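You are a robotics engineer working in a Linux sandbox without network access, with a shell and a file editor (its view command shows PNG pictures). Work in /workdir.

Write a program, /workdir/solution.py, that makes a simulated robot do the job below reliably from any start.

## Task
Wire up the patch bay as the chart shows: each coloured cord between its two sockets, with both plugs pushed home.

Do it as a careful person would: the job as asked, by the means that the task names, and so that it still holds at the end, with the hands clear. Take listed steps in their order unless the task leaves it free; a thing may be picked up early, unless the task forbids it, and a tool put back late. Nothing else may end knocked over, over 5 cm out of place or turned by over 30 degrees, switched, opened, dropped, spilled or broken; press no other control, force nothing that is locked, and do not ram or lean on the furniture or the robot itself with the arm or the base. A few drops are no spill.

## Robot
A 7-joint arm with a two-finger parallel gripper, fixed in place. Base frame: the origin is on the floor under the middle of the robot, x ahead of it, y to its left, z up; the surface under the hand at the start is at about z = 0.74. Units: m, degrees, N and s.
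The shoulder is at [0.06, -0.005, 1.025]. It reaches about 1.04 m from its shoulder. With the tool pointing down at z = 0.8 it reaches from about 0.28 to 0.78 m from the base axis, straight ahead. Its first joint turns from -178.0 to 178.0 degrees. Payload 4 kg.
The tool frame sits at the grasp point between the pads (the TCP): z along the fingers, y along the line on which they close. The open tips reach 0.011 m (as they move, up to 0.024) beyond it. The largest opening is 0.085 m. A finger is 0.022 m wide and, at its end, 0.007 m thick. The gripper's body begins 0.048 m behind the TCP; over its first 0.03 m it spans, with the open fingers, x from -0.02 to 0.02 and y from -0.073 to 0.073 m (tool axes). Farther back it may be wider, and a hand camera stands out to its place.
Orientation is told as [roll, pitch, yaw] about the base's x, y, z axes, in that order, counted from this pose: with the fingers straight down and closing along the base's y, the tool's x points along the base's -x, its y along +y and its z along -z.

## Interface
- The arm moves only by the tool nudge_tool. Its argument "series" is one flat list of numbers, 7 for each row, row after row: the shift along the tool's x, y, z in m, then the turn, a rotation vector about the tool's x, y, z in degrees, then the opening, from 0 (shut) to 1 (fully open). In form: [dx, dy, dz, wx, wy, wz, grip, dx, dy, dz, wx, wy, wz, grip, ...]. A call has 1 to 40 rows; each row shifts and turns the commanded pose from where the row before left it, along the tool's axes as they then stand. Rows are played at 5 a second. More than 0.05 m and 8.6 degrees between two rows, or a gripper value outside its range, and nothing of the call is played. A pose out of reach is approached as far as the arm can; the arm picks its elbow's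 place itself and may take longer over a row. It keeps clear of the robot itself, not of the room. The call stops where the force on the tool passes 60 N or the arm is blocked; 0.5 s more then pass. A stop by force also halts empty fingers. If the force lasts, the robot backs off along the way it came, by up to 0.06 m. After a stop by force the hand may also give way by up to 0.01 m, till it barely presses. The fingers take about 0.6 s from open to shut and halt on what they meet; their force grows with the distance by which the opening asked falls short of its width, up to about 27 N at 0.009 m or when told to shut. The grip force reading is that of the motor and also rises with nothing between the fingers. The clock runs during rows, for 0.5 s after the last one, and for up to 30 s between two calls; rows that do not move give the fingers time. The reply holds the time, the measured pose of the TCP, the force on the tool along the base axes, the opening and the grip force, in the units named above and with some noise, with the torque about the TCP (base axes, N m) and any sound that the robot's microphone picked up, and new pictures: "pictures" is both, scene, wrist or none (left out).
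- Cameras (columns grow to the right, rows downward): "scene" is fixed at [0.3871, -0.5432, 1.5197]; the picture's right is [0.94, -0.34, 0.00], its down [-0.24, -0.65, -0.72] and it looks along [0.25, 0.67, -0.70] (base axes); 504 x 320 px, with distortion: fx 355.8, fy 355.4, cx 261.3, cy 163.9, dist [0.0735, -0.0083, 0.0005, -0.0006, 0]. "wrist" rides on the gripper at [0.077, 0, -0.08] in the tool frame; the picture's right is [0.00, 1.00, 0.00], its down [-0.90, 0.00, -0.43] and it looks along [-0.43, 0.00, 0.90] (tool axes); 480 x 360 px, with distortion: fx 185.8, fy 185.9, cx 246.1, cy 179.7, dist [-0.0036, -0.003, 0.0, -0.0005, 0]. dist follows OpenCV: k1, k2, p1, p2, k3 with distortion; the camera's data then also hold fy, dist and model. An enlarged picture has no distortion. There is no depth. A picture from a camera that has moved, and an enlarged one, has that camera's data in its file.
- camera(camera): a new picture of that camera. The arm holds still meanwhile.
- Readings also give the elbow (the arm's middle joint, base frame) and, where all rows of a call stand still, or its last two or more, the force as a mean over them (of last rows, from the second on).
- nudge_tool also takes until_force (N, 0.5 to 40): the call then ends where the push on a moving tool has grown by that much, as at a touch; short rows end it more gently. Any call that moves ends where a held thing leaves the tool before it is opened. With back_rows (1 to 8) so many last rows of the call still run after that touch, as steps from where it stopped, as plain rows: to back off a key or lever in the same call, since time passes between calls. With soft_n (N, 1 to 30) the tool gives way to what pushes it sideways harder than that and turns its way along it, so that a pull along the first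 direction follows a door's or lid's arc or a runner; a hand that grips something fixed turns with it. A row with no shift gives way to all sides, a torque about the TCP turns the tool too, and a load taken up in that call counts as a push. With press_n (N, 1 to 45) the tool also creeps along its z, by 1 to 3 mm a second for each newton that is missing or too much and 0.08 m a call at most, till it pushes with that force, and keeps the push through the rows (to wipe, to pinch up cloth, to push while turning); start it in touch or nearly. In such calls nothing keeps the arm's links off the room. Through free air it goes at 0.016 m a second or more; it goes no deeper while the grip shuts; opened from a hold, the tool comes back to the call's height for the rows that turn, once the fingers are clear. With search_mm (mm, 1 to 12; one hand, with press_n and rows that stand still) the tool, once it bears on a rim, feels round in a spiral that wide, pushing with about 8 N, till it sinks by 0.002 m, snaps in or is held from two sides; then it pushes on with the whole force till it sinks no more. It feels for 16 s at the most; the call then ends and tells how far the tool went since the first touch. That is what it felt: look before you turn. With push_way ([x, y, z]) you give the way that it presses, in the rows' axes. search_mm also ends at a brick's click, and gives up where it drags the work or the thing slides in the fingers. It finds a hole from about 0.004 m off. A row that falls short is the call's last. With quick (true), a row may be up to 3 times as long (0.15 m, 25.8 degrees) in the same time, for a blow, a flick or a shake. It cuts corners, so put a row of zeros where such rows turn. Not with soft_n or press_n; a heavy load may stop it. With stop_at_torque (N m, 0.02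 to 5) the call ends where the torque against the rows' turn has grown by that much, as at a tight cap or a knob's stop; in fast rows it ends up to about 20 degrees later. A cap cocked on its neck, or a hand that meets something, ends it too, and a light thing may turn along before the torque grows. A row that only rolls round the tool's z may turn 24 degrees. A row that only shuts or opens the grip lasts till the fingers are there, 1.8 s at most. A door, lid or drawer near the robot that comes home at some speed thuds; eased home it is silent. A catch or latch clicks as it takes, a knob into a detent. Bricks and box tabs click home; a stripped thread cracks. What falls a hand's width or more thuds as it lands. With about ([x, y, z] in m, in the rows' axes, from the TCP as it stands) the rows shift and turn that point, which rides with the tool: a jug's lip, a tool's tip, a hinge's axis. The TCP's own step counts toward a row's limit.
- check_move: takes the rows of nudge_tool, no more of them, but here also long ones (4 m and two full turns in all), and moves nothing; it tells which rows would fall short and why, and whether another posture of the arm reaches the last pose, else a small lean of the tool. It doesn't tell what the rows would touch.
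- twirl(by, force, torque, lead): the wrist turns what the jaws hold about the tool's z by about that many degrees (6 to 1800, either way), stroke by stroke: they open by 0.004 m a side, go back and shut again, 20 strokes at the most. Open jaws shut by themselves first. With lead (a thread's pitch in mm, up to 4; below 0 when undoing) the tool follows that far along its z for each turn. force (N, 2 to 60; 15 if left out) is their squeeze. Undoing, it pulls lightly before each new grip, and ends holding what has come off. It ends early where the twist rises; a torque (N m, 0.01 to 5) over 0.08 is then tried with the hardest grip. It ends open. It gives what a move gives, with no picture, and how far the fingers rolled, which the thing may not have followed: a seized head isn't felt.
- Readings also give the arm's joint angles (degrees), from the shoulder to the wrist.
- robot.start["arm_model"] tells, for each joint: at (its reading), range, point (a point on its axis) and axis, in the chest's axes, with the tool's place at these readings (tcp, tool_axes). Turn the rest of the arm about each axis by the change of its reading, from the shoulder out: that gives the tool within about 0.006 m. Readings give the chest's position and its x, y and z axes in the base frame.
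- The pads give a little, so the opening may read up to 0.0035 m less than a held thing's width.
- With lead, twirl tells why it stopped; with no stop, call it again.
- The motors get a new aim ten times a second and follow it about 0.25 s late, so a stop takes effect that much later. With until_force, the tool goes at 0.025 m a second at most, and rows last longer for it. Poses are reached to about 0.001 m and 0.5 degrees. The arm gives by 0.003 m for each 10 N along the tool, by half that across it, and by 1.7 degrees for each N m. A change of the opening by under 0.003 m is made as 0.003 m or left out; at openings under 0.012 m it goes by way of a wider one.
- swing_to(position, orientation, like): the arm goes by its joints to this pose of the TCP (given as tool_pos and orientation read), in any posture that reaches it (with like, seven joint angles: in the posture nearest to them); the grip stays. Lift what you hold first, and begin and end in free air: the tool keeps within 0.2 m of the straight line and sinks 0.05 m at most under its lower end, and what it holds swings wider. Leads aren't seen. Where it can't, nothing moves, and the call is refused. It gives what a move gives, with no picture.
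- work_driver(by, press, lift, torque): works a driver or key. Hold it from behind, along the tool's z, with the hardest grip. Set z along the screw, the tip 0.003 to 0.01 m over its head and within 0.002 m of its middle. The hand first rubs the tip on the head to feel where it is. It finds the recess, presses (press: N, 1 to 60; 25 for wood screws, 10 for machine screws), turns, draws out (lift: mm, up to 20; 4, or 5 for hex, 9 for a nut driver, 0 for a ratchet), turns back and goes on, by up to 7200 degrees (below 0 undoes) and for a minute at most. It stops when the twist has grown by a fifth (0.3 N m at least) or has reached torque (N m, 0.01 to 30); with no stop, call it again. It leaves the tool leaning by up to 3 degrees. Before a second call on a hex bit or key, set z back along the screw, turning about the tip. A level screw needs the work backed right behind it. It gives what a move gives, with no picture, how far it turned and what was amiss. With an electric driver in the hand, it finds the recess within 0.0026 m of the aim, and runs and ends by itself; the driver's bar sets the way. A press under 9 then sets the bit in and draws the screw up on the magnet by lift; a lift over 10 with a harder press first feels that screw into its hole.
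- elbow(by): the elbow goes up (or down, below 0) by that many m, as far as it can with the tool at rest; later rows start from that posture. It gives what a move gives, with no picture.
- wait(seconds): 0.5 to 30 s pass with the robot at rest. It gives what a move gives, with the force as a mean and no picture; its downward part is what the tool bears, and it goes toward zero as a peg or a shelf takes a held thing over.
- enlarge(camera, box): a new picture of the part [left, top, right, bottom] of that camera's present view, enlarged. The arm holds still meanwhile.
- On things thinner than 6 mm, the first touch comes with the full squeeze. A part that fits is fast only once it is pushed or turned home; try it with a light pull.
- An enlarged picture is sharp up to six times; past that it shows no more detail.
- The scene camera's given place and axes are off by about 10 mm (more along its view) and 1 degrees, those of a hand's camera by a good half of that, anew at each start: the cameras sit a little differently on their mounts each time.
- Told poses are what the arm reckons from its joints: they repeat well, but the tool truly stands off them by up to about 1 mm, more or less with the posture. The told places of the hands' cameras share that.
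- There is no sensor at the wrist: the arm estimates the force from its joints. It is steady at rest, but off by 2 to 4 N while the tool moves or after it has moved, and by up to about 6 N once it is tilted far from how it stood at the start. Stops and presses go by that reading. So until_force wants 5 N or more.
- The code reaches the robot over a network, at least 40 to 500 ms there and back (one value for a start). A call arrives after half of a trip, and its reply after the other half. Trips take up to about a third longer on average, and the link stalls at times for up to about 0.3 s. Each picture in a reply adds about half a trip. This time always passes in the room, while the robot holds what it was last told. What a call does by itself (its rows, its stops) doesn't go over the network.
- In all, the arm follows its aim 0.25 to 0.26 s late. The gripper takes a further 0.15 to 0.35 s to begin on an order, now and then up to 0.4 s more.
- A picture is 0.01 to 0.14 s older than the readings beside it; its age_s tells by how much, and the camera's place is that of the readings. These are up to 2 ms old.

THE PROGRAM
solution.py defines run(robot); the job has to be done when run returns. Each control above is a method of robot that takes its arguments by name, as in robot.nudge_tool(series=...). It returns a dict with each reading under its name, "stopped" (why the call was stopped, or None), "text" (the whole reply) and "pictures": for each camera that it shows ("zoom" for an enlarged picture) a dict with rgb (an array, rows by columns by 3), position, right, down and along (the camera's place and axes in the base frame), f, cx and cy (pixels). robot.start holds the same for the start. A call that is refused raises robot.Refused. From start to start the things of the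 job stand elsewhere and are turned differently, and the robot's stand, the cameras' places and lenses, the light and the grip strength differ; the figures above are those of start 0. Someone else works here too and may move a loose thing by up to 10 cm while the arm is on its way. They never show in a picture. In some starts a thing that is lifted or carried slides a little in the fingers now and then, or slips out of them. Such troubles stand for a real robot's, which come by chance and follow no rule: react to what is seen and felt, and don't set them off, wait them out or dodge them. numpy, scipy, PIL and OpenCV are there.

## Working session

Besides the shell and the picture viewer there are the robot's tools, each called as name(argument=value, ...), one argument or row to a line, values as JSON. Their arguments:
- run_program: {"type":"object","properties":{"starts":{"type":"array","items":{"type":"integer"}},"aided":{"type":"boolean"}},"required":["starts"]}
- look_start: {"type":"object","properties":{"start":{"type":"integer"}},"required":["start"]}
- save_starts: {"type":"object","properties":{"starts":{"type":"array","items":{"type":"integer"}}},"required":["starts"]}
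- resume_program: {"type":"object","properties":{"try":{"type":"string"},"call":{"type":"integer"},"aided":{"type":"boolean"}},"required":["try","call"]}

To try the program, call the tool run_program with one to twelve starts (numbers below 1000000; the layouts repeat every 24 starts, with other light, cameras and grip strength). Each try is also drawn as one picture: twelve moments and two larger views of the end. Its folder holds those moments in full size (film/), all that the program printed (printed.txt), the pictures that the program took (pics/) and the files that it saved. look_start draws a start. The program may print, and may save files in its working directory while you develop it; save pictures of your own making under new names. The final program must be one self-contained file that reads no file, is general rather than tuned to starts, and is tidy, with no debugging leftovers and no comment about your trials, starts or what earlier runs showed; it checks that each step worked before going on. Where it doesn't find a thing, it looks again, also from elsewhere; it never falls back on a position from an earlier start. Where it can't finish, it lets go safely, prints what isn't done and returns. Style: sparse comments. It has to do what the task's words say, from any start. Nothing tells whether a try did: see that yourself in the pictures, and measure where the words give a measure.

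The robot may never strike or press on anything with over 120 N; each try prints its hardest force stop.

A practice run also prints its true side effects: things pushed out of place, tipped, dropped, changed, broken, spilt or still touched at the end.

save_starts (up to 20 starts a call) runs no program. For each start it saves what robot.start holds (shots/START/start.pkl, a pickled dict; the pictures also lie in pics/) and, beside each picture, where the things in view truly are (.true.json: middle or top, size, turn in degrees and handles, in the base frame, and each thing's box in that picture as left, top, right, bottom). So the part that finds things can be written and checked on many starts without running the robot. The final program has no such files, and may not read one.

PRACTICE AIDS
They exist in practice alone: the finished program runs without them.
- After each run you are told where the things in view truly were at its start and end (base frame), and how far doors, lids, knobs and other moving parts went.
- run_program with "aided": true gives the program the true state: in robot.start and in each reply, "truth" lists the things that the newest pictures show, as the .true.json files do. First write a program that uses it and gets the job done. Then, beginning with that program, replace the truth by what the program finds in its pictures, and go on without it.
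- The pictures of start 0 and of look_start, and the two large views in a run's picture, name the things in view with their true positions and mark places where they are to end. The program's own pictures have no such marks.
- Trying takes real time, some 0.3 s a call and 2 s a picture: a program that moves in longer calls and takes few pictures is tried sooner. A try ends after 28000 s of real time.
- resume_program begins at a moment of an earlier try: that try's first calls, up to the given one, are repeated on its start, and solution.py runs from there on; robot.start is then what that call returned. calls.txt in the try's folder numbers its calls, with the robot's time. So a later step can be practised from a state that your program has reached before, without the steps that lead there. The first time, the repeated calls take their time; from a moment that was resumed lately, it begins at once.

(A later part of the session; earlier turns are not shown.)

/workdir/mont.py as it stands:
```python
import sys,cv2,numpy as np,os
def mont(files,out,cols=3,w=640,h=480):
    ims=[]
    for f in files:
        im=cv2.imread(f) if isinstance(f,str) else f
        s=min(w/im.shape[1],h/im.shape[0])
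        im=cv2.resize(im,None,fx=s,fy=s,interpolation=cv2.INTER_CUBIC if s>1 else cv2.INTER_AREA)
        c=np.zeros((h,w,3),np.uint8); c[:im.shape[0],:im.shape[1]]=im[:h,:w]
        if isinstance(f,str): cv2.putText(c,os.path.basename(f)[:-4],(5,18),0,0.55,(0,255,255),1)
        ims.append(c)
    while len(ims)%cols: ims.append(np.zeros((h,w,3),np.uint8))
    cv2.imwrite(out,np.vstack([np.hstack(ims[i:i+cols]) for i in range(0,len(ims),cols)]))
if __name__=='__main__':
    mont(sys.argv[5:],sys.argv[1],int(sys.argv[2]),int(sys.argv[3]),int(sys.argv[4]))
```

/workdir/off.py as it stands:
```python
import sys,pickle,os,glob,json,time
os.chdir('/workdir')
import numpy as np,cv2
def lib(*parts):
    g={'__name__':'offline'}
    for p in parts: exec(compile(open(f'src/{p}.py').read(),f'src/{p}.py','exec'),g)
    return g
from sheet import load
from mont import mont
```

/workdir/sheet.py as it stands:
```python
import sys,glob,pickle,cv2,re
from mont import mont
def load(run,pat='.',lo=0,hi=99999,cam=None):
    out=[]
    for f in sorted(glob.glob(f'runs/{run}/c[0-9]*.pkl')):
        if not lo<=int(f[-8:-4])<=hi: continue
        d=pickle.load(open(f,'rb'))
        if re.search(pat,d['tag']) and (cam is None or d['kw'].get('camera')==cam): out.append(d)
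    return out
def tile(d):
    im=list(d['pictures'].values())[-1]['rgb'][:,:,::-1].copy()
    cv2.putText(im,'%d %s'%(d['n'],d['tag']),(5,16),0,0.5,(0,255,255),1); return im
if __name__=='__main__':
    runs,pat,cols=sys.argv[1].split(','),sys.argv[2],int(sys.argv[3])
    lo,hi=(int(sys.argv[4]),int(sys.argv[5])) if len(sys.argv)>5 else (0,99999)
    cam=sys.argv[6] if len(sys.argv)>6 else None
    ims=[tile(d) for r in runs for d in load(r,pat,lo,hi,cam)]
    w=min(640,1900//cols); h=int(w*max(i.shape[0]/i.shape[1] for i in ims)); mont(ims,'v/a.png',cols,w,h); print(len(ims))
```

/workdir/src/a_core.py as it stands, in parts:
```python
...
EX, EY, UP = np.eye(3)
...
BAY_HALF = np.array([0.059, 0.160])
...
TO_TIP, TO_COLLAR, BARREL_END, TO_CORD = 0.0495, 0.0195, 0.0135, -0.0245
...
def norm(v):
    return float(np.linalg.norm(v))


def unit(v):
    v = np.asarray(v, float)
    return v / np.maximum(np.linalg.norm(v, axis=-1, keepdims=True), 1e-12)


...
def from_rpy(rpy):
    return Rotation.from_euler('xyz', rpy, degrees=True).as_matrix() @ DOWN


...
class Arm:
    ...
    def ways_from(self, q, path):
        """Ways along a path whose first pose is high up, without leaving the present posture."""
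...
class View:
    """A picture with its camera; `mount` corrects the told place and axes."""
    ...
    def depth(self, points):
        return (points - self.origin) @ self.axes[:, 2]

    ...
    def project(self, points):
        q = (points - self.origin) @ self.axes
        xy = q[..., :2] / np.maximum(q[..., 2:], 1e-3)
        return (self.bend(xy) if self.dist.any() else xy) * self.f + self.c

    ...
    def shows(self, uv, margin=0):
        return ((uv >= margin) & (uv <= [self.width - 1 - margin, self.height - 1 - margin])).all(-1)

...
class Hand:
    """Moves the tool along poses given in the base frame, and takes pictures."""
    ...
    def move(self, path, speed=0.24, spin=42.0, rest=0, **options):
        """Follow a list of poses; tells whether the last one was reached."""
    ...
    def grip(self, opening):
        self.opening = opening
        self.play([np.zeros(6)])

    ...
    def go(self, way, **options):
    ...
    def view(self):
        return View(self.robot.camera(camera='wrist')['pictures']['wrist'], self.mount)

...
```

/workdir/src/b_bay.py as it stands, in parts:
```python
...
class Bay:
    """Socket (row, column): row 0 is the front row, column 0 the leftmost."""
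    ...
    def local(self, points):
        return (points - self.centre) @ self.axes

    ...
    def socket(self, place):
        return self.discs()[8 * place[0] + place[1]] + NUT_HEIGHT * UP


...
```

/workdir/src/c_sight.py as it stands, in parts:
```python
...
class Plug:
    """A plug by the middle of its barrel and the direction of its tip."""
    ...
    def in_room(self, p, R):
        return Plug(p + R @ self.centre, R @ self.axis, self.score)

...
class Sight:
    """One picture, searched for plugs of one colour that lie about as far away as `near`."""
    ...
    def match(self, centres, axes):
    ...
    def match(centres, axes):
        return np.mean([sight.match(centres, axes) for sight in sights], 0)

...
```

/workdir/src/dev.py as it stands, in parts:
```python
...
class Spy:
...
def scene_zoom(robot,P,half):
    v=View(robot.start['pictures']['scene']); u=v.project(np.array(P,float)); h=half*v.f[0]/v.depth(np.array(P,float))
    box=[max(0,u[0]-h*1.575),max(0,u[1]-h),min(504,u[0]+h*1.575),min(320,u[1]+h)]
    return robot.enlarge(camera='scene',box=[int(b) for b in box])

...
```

```bash
cd /workdir && python3 sheet.py 009_start0 '.' 4; cut -c1-330 runs/009_start0/log.txt | grep -v picture
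```

```text
8
  #3 nu t=168 p=[604, 352, 819] o=[-1, -32, 90] F=[0, -1, 2] w=0.0211 q=[10, 54, -17, 78, -26, 41, -90] real 4/6 
  #5 nu t=171 p=[603, 326, 861] o=[-1, -32, 90] F=[0, 0, 0] w=0.0211 q=[8, 49, -16, 79, -26, 46, -90] real 7/15 
  #7 nu t=174 p=[603, 327, 880] o=[0, -32, 90] F=[-1, 1, -2] w=0.0211 q=[8, 47, -16, 77, -26, 49, -92] real 7/23 stopped in row 7: the force on the tool changed by as much as was asked; the commanded pose now lies on the row's line, as far along as the tool got
  #9 nu t=175 p=[604, 326, 880] o=[-1, -32, 90] F=[0, 1, -2] w=0.0211 q=[8, 47, -16, 77, -26, 48, -92] real 5/29 
  #10 nu t=177 p=[603, 326, 882] o=[-1, -32, 90] F=[-1, 2, -4] w=0.0211 q=[8, 47, -16, 78, -26, 48, -92] real 7/36 
  #11 nu t=179 p=[602, 327, 884] o=[-1, -32, 90] F=[-1, 2, -5] w=0.0211 q=[8, 47, -16, 78, -26, 48, -92] real 7/43 
  #12 nu t=181 p=[602, 327, 886] o=[-1, -32, 90] F=[-1, 3, -7] w=0.0208 q=[8, 46, -15, 78, -26, 48, -92] real 7/50 
  #14 nu t=184 p=[604, 326, 850] o=[-1, -32, 90] F=[2, -2, 1] w=0.0211 q=[8, 50, -16, 80, -27, 44, -89] real 10/61 
  #16 nu t=187 p=[603, 326, 850] o=[-1, -32, 135] F=[0, 0, 1] w=0.0211 q=[12, 67, -19, 40, -12, 87, -65] real 10/72 
  #18 nu t=190 p=[603, 325, 850] o=[-1, -32, 153] F=[0, 0, 0] w=0.0211 q=[19, 82, -18, 4, -8, 114, -54] real 8/81 out of reach, approached as far as the arm can: row 5 (row 5: joint 4 at its end (1 is at the shoulder); short by 0.0 m and 5.0 degrees)
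  #20 nu t=194 p=[599, 325, 876] o=[-1, -32, 153] F=[-1, 1, -1] w=0.0211 q=[20, 80, 6, 2, -32, 118, -55] real 12/95 out of reach, approached as far as the arm can: row 8 (row 8: joint 4, 6 at its end (1 is at the shoulder); short by 0.006 m and 0.0 degrees) | stopped in row 8: the force on the tool changed by as much as was aske
```

View /workdir/v/a.png

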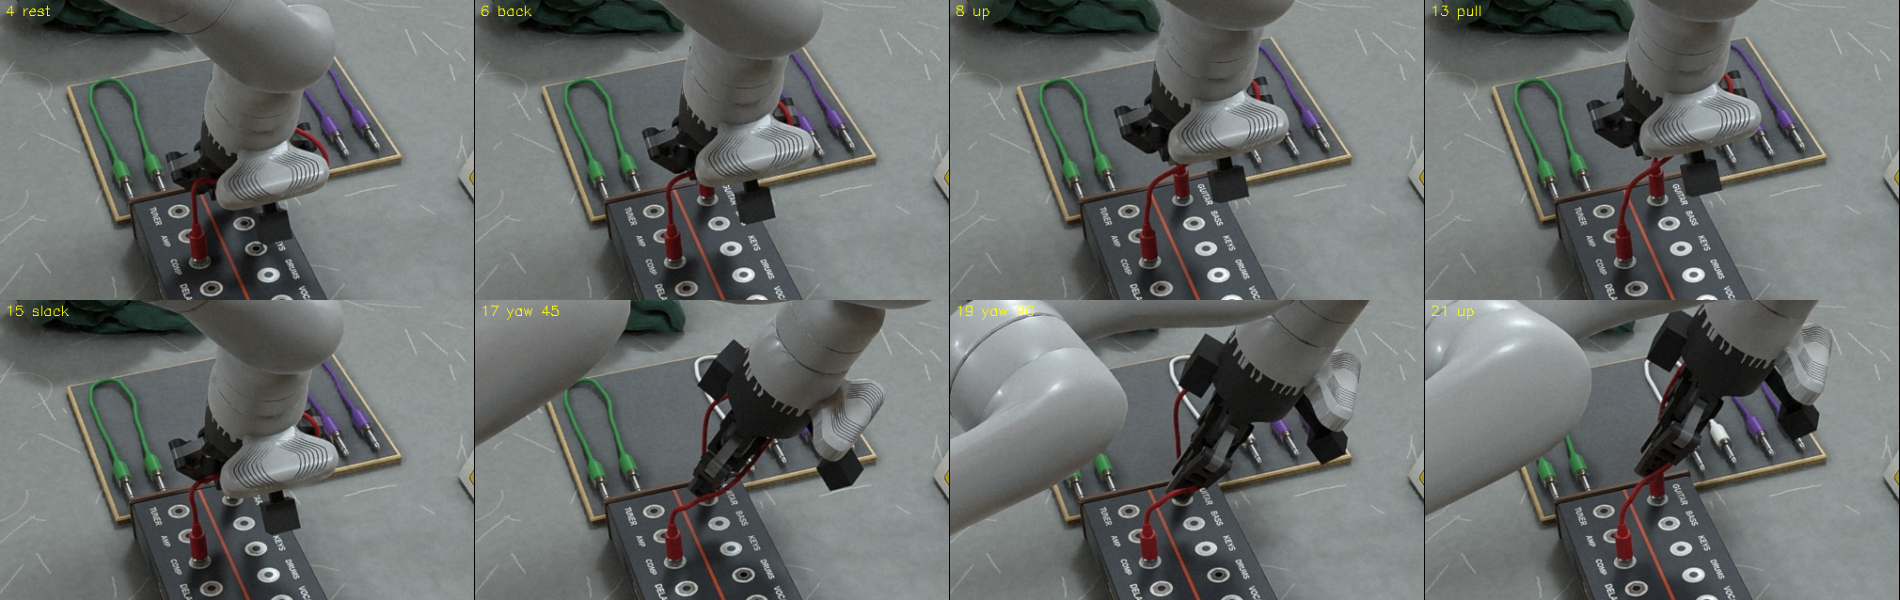

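```bash
cd /workdir && cat > src/x_wing.py <<'E'

def run(robot):
    robot = Spy(robot)
    hand = Hand(robot)
    v = View(robot.start['pictures']['scene'])
    p = np.array([0.45, -0.05, 1.1])
    look = unit(p - v.origin)
    y = unit(np.cross(look, UP)); z = unit(np.cross(look, y)); z *= -np.sign(z[2])
    for tag, yy in (('face', y), ('side', np.cross(y, z))):
        best = None
        for s in (1, -1):
            R = np.column_stack([np.cross(s * yy, z), s * yy, z])
            for w in hand.arm.ways_from(hand.q, [(p, R)]):
                if best is None or w.cost < best.cost: best = w
        if best is None:
            print('no way', tag); continue
        hand.go(best)
        for o in ((0, 0.021, 0.05, 0.085) if tag == 'face' else (0.021,)):
            hand.grip(o); robot.tag = '%s %g' % (tag, o)
            scene_zoom(robot, hand.p - 0.07 * hand.R[:, 2], 0.1)
E
cat src/a_core.py src/b_bay.py src/c_sight.py src/d_plan.py src/dev.py src/x_wing.py > solution.py && python3 -m py_compile solution.py && echo ok
```

```text
ok
```

run_program(
  starts=[0],
  aided=true,
)

```text
start 0: the program ran to its end; ended at 17 s after 12 calls; force stops 0; side effects: none; picture: runs/010_start0/film.png
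truly, at the start (base frame, m): orange patch cord middle [0.539, -0.129, 0.752]; orange jack plug middle [0.522, -0.011, 0.756], turned -179.0 degrees; orange jack plug middle [0.556, -0.011, 0.756], turned -180.0 degrees; green patch cord middle [0.539, 0.589, 0.752]; green jack plug middle [0.522, 0.471, 0.756], turned 0.0 degrees; green jack plug middle [0.556, 0.471, 0.756], turned -1.0 degrees; red patch cord middle [0.613, 0.589, 0.752]; red jack plug middle [0.596, 0.471, 0.756], turned -1.0 degrees; red jack plug middle [0.63, 0.471, 0.756], turned -180.0 degrees; white patch cord middle [0.687, 0.589, 0.752]; white jack plug middle [0.67, 0.471, 0.756], turned 0.0 degrees; white jack plug middle [0.704, 0.471, 0.756], turned -1.0 degrees; purple patch cord middle [0.761, 0.589, 0.752]; purple jack plug middle [0.744, 0.471, 0.756], turned -1.0 degrees; purple jack plug middle [0.778, 0.471, 0.756], turned -180.0 degrees; blue patch cord middle [0.613, -0.129, 0.752]
truly, at the end (base frame, m): orange patch cord middle [0.539, -0.129, 0.752]; orange jack plug middle [0.522, -0.011, 0.756], turned -179.0 degrees; orange jack plug middle [0.556, -0.011, 0.756], turned -180.0 degrees; green jack plug middle [0.522, 0.471, 0.756], turned 0.0 degrees; green jack plug middle [0.556, 0.471, 0.756], turned -1.0 degrees; red patch cord middle [0.613, 0.589, 0.752]; red jack plug middle [0.596, 0.471, 0.756], turned -1.0 degrees; red jack plug middle [0.63, 0.471, 0.756], turned -180.0 degrees; white patch cord middle [0.687, 0.589, 0.752]; white jack plug middle [0.67, 0.471, 0.756], turned 0.0 degrees; white jack plug middle [0.704, 0.471, 0.756], turned -1.0 degrees; purple patch cord middle [0.761, 0.589, 0.752]; purple jack plug middle [0.744, 0.471, 0.756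], turned -1.0 degrees; purple jack plug middle [0.778, 0.471, 0.756], turned -180.0 degrees; blue patch cord middle [0.613, -0.129, 0.752]; blue jack plug middle [0.596, -0.011, 0.756], turned -1.0 degrees
```

```bash
cd /workdir && python3 sheet.py 010_start0 '.' 3
```

```text
5
```

View /workdir/v/a.png

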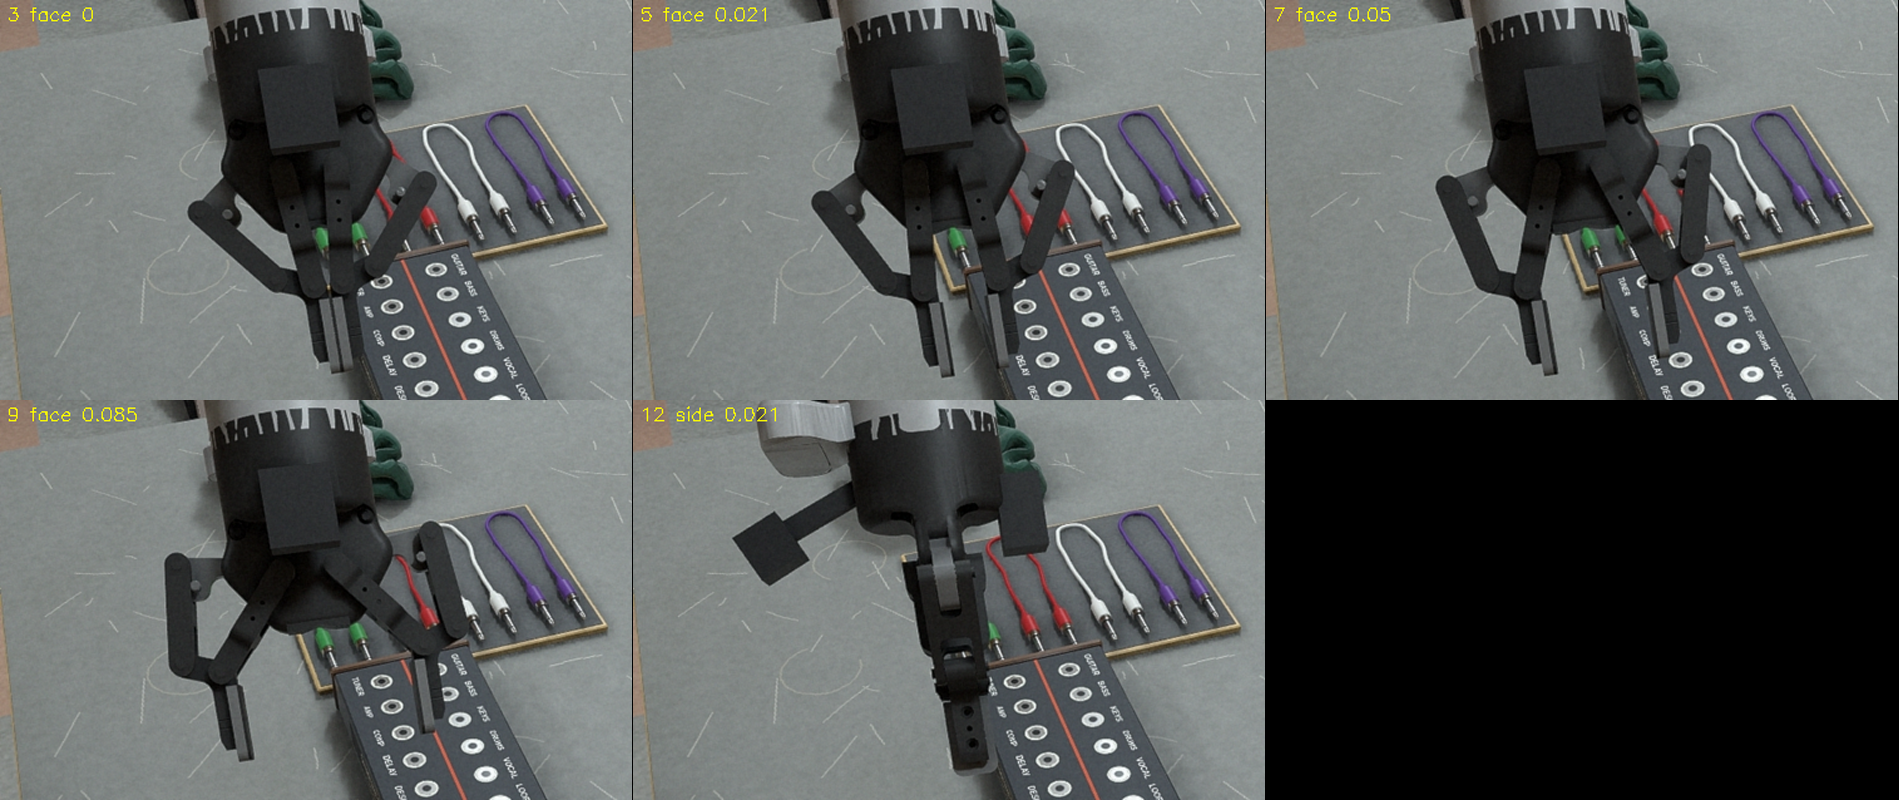

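```bash
cd /workdir && cat > src/x_hook.py <<'E'

def run(robot):
    robot = Spy(robot)
    if 'wrist' not in robot.start.get('pictures', {}):
        robot.start = {**robot.start, 'pictures': {**robot.camera(camera='wrist')['pictures'], **robot.camera(camera='scene')['pictures']}}
    hand = Hand(robot); hand.opening = 0.021
    def tell(tag):
        r = hand.reply
        print(tag, r['tool_pos'], r['orientation'], 'F', r['wrist_force'], 'M', r['moment'], r['gripper_width'], bool(r['stopped']))
        robot.tag = tag; scene_zoom(robot, [0.55, 0.33, 0.88], 0.15)
    p, R = hand.aim
    hand.move([(p - 0.05 * R[:, 2], R)], speed=0.025, until_force=6); tell('back')
    hand.grip(0.006)
    hand.move([(np.array([*hand.aim[0][:2], 0.98]), R)], speed=0.025, until_force=7); tell('up closed')
    if hand.p[2] < 0.97:
        hand.move([(hand.aim[0] - 0.015 * UP, R)], speed=0.05)
        p = hand.aim[0]
        hand.move([(p + [-0.16, 0, 0.0], R)], speed=0.025, until_force=7); tell('near')
        hand.move([(np.array([*hand.aim[0][:2], 0.98]), R)], speed=0.025, until_force=7); tell('up')
E
cat src/a_core.py src/b_bay.py src/c_sight.py src/d_plan.py src/dev.py src/x_hook.py > solution.py && python3 -m py_compile solution.py && echo ok
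```

```text
ok
```

resume_program(
  try="008_start0",
  call=88,
)

```text
start 0: the program ran to its end; ended at 188 s after 12 calls; force stops 0; side effects: none; picture: runs/011_start0/film.png
truly, at the start (base frame, m): orange patch cord middle [0.539, -0.129, 0.752]; orange jack plug middle [0.522, -0.011, 0.756], turned -179.0 degrees; orange jack plug middle [0.556, -0.011, 0.756], turned -180.0 degrees; green patch cord middle [0.539, 0.589, 0.752]; green jack plug middle [0.522, 0.471, 0.756], turned 0.0 degrees; green jack plug middle [0.556, 0.471, 0.756], turned -1.0 degrees; red patch cord middle [0.613, 0.589, 0.752]; red jack plug middle [0.596, 0.471, 0.756], turned -1.0 degrees; red jack plug middle [0.63, 0.471, 0.756], turned -180.0 degrees; white patch cord middle [0.687, 0.589, 0.752]; white jack plug middle [0.67, 0.471, 0.756], turned 0.0 degrees; white jack plug middle [0.704, 0.471, 0.756], turned -1.0 degrees; purple patch cord middle [0.761, 0.589, 0.752]; purple jack plug middle [0.744, 0.471, 0.756], turned -1.0 degrees; purple jack plug middle [0.778, 0.471, 0.756], turned -180.0 degrees; blue patch cord middle [0.613, -0.129, 0.752]
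truly, at the end (base frame, m): orange patch cord middle [0.539, -0.129, 0.752]; orange jack plug middle [0.522, -0.011, 0.756], turned -179.0 degrees; orange jack plug middle [0.556, -0.011, 0.756], turned -180.0 degrees; green patch cord middle [0.539, 0.589, 0.753]; green jack plug middle [0.521, 0.471, 0.756], turned -180.0 degrees; green jack plug middle [0.553, 0.471, 0.756], turned 179.0 degrees; red patch cord middle [0.608, 0.316, 0.885]; red jack plug middle [0.604, 0.369, 0.792], turned -157.0 degrees; red jack plug middle [0.552, 0.293, 0.792], turned 81.0 degrees; white patch cord middle [0.687, 0.589, 0.752]; white jack plug middle [0.67, 0.471, 0.756], turned 0.0 degrees; white jack plug middle [0.704, 0.471, 0.756], turned -1.0 degrees; purple patch cord middle [0.761, 0.589, 0.752]; purple jack plug middle [0.744, 0.471, 0.756], turned -1.0 degrees; purple jack plug middle [0.778, 0.471, 0.756], turned -180.0 degrees; blue patch cord middle [0.613, -0.129, 0.752]
back [0.6038, 0.3257, 0.8603] [-0.8, -32.3, 90.2] F [-0.6, -0.8, -0.1] M [-0.01, 0.07, 0.11] 0.0211 False
up closed [0.5998, 0.329, 0.8883] [0.1, -32.1, 90.1] F [-0.9, 1.9, -2.9] M [-0.23, 0.17, 0.16] 0.0065 True
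near [0.442, 0.3272, 0.8749] [-0.9, -32.5, 90.1] F [1.1, -0.9, 0.0] M [0.06, 0.18, 0.14] 0.0065 False
up [0.4427, 0.3271, 0.982] [-0.9, -32.4, 90.1] F [1.0, -1.2, -0.1] M [0.1, 0.19, 0.21] 0.0065 False
```

```bash
cd /workdir && python3 sheet.py 011_start0 '.' 4
```

```text
4
```

View /workdir/v/a.png

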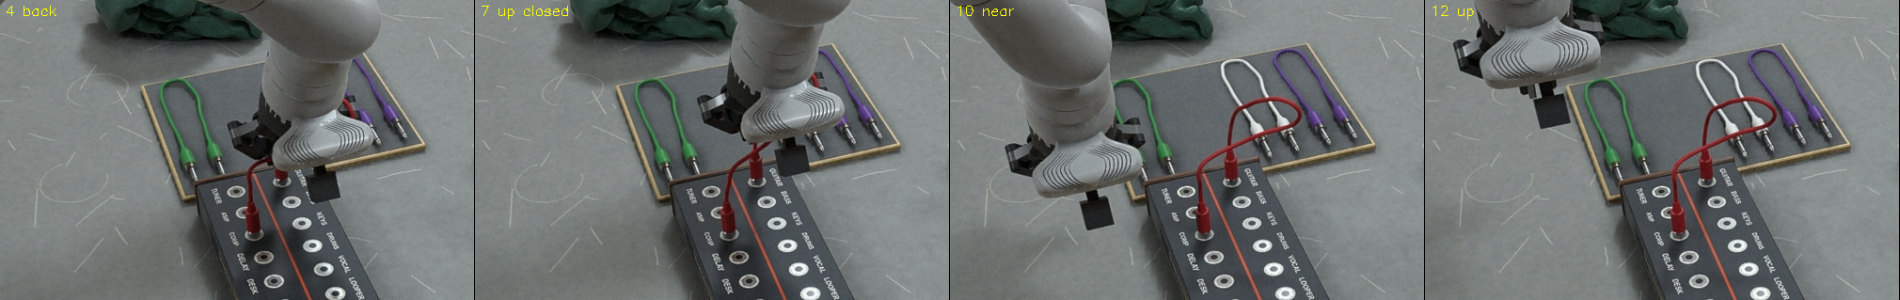

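```bash
cd /workdir && cat >> src/b_bay.py <<'E'


def markings(view, bay, half, step):
    """The light markings around the bay as seen from straight above, and where they could be seen."""
    x, y = np.meshgrid(*[np.arange(-n, n + 1) * step for n in np.round(half / step)], indexing='ij')
    points = bay.centre + x[..., None] * bay.axes[:, 0] + y[..., None] * bay.axes[:, 1]
    uv = view.project(points).astype(np.float32)
    light = np.log(cv2.remap(view.rgb.min(2).astype(np.float32), uv, None, cv2.INTER_LINEAR) + 25)
    seen = cv2.erode(np.uint8(view.shows(uv) & (view.depth(points) > 0.05)), np.ones((9, 9), np.uint8))
    detail = cv2.GaussianBlur(light, (0, 0), 0.0012 / step) - cv2.GaussianBlur(light, (0, 0), 0.004 / step)
    return np.tanh(detail / 0.15) * seen, np.float32(seen)


class Panel:
    """Remembers how the bay's top looks, to find it again when its sockets are covered."""

    def __init__(self, views, bay):
        self.looks = {}
        for step in (0.001, 0.002):
            marks, seen = np.sum([markings(view, bay, BAY_HALF - 0.002, step) for view in views], 0)
            self.looks[step] = marks / np.maximum(seen, 1)

    def search(self, view, bay, reach, turns, step):
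        look, found = self.looks[step], []
        for yaw in turns:
            turned = Bay(bay.centre, bay.yaw + yaw)
            marks = markings(view, turned, BAY_HALF - 0.002 + reach, step)[0]
            scores = cv2.matchTemplate(marks, look, cv2.TM_CCORR) / np.sum(look * look)
            at = np.unravel_index(scores.argmax(), scores.shape)
            found.append((float(scores[at]), Bay(turned.at(*(at - (np.array(scores.shape) - 1) / 2) * step), turned.yaw)))
        return max(found, key=lambda item: item[0])

    def find(self, view, bay):
        """Where the bay stands now, and how well the picture shows it."""
        fine = np.arange(-1.5, 1.6, 0.5)
        score, here = self.search(view, bay, 0.004, fine, 0.001)
        if score < 0.45:
            far_score, far = self.search(view, self.search(view, bay, 0.13, np.arange(-40, 41, 2), 0.002)[1], 0.004, fine, 0.001)
            if far_score > 1.2 * score:
                return far_score, far
        return score, here
E
cat > t_panel.py <<'E'
from off import *
g=lib('a_core','b_bay','c_sight','d_plan'); globals().update({k:v for k,v in g.items() if k!='__name__'})
for run in sys.argv[1:]:
    ds=load(run,'.')
    ctx=next(d['ctx'] for d in ds if d['ctx'])
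    bay=Bay(*ctx['bay'])
    views=[View(d['pictures']['wrist'],ctx['mount']) for d in ds if d['tag']=='cal']
    panel=Panel(views,bay)
    cv2.imwrite('v/a.png',cv2.resize(np.uint8(panel.looks[0.001]*127+128),None,fx=3,fy=3))
    print(run)
    for d in ds:
        if d['kw'].get('camera')=='wrist' and (d['tag'].split()[0] in ('cal','wide','over','bay','final')):
            v=View(list(d['pictures'].values())[0],ctx['mount']); t=time.time()
            s,b=panel.find(v,bay)
            print(' ',d['n'],d['tag'],round(s,2),(bay.local(b.centre)*1000).round(1)[:2],round(b.yaw-bay.yaw,1),round(time.time()-t,2))
E
python3 t_panel.py 008_start23 008_start4 | head -70
```

```text
008_start23
  3 over 0.72 [-1. -1.] 0.0 0.11
  4 over 0.94 [-1. -0.] 0.0 0.1
  6 cal 0.99 [0. 0.] 0.0 0.11
  8 cal 0.97 [0. 0.] 0.0 0.11
  10 cal 1.0 [-1. -0.] 0.0 0.11
  12 cal 0.96 [1. 0.] 0.0 0.11
  14 cal 0.97 [0. 0.] 0.0 0.11
  16 cal 0.99 [0. 0.] 0.0 0.11
  123 wide blue 0.82 [0. 1.] 0.0 0.11
  135 wide blue 0.9 [2. 1.] 0.0 0.11
  216 wide green 0.52 [4. 0.] 0.0 0.11
008_start4
  4 over 0.91 [-0. -1.] 0.0 0.11
  5 over 0.98 [0. 0.] 0.0 0.1
  7 cal 0.99 [0. 0.] 0.0 0.11
  9 cal 0.96 [0. 0.] 0.0 0.11
  11 cal 0.9 [0. 0.] 0.0 0.11
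  13 cal 0.95 [0. 0.] 0.0 0.11
  15 cal 0.99 [0. 0.] 0.0 0.11
  17 cal 1.0 [0. 0.] 0.0 0.11
  72 wide red 0.87 [0. 0.] 0.0 0.11
  152 wide blue 0.07 [-53.7  80.3] 8.5 0.88
  218 wide green 0.16 [  73.2 -145.3] -24.5 0.89
```

View /workdir/v/a.png

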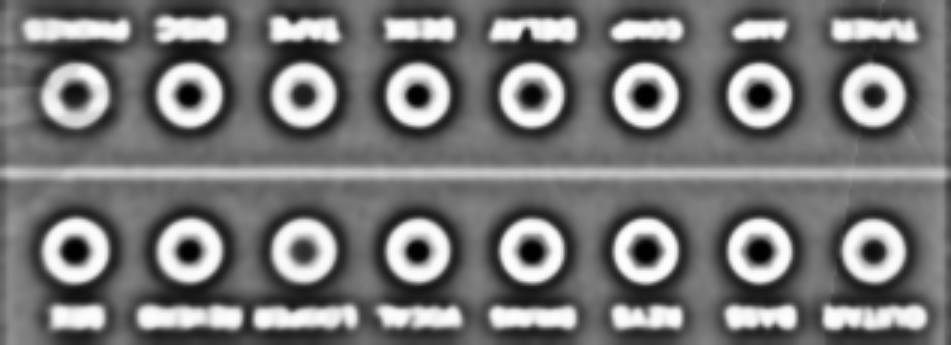

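```bash
cd /workdir && cat >> src/c_sight.py <<'E'


def standing(sights, home):
    """How well the pictures show a plug upright in a socket, and how far it stands proud."""
    lifts = np.arange(-0.003, 0.0225, 0.001)
    shifts = np.array([[x, y, 0] for x in (-0.001, 0, 0.001) for y in (-0.001, 0, 0.001)])
    centres = home.centre + lifts[:, None, None] * UP + shifts
    scores = np.mean([sight.match(centres, np.broadcast_to(home.axis, centres.shape)).max(1) for sight in sights], 0)
    best = scores > 0.9 * scores.max()
    return float(scores.max()), float(lifts[best].mean()) if best.any() else 0.0
E
cat > t_stand.py <<'E'
from off import *
g=lib('a_core','b_bay','c_sight','d_plan'); globals().update({k:v for k,v in g.items() if k!='__name__'})
for run in sys.argv[1:]:
    print(run)
    for d in load(run,'pushed'):
        ctx=d['ctx']; bay=Bay(*ctx['bay']); colour=d['tag'].split()[1]
        v=View(list(d['pictures'].values())[0],ctx['mount'])
        s=d['state']; w=Plug(*d['held']).in_room(np.array(s['tool_pos']),from_rpy(s['orientation']))
        homes=[Plug(bay.socket((r,c))+TO_COLLAR*UP,-UP) for r in (0,1) for c in range(8)]
        home=min(homes,key=lambda h:norm(h.centre-w.centre))
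        print(' ',d['n'],colour,np.round(standing([Sight(v,ctx['grey'],colour,home.centre)],home),4),'kin',((w.centre-home.centre)*1000).round(1))
E
python3 t_stand.py 008_start23 008_start4 008_start0 008_start14
```

```text
008_start23
  118 blue [0.5937 0.    ] kin [-1.7 -1.3 -0.6]
  154 blue [0.7293 0.0115] kin [-1.  -1.5 13.7]
  211 green [0.2744 0.0175] kin [ 0.5 -1.8 -0.2]
  233 green [0.3972 0.    ] kin [ 0.3 -1.6  1.7]
008_start4
  67 red [0.6892 0.0095] kin [-0.1  0.3 10.9]
  89 red [ 0.7031 -0.0015] kin [ 0.8  2.6 -0.8]
  147 blue [0.1493 0.0008] kin [  6.2   0.5 -18.5]
  172 blue [ 0.1384 -0.002 ] kin [  6.1   2.8 -18. ]
  213 green [0.2594 0.0023] kin [  6.4  -3.4 -15.1]
  252 green [0.4423 0.005 ] kin [ -4.4  -9.2 -16. ]
008_start0
  63 red [ 7.729e-01 -5.000e-04] kin [-0.3 -0.3 -0.7]
  87 red [ 6.921e-01 -5.000e-04] kin [-0.7 -0.2 -0.4]
  228 green [ 0.3538 -0.0005] kin [ -1.3   6.7 -19.7]
  279 green [ 0.4281 -0.0015] kin [ -1.2   6.  -23.2]
008_start14
  62 red [ 8.379e-01 -5.000e-04] kin [0.1 0.5 0.8]
  88 red [0.7147 0.    ] kin [0.  0.3 0.1]
  190 green [ 0.2631 -0.0015] kin [  5.6  -1.9 -16.4]
```

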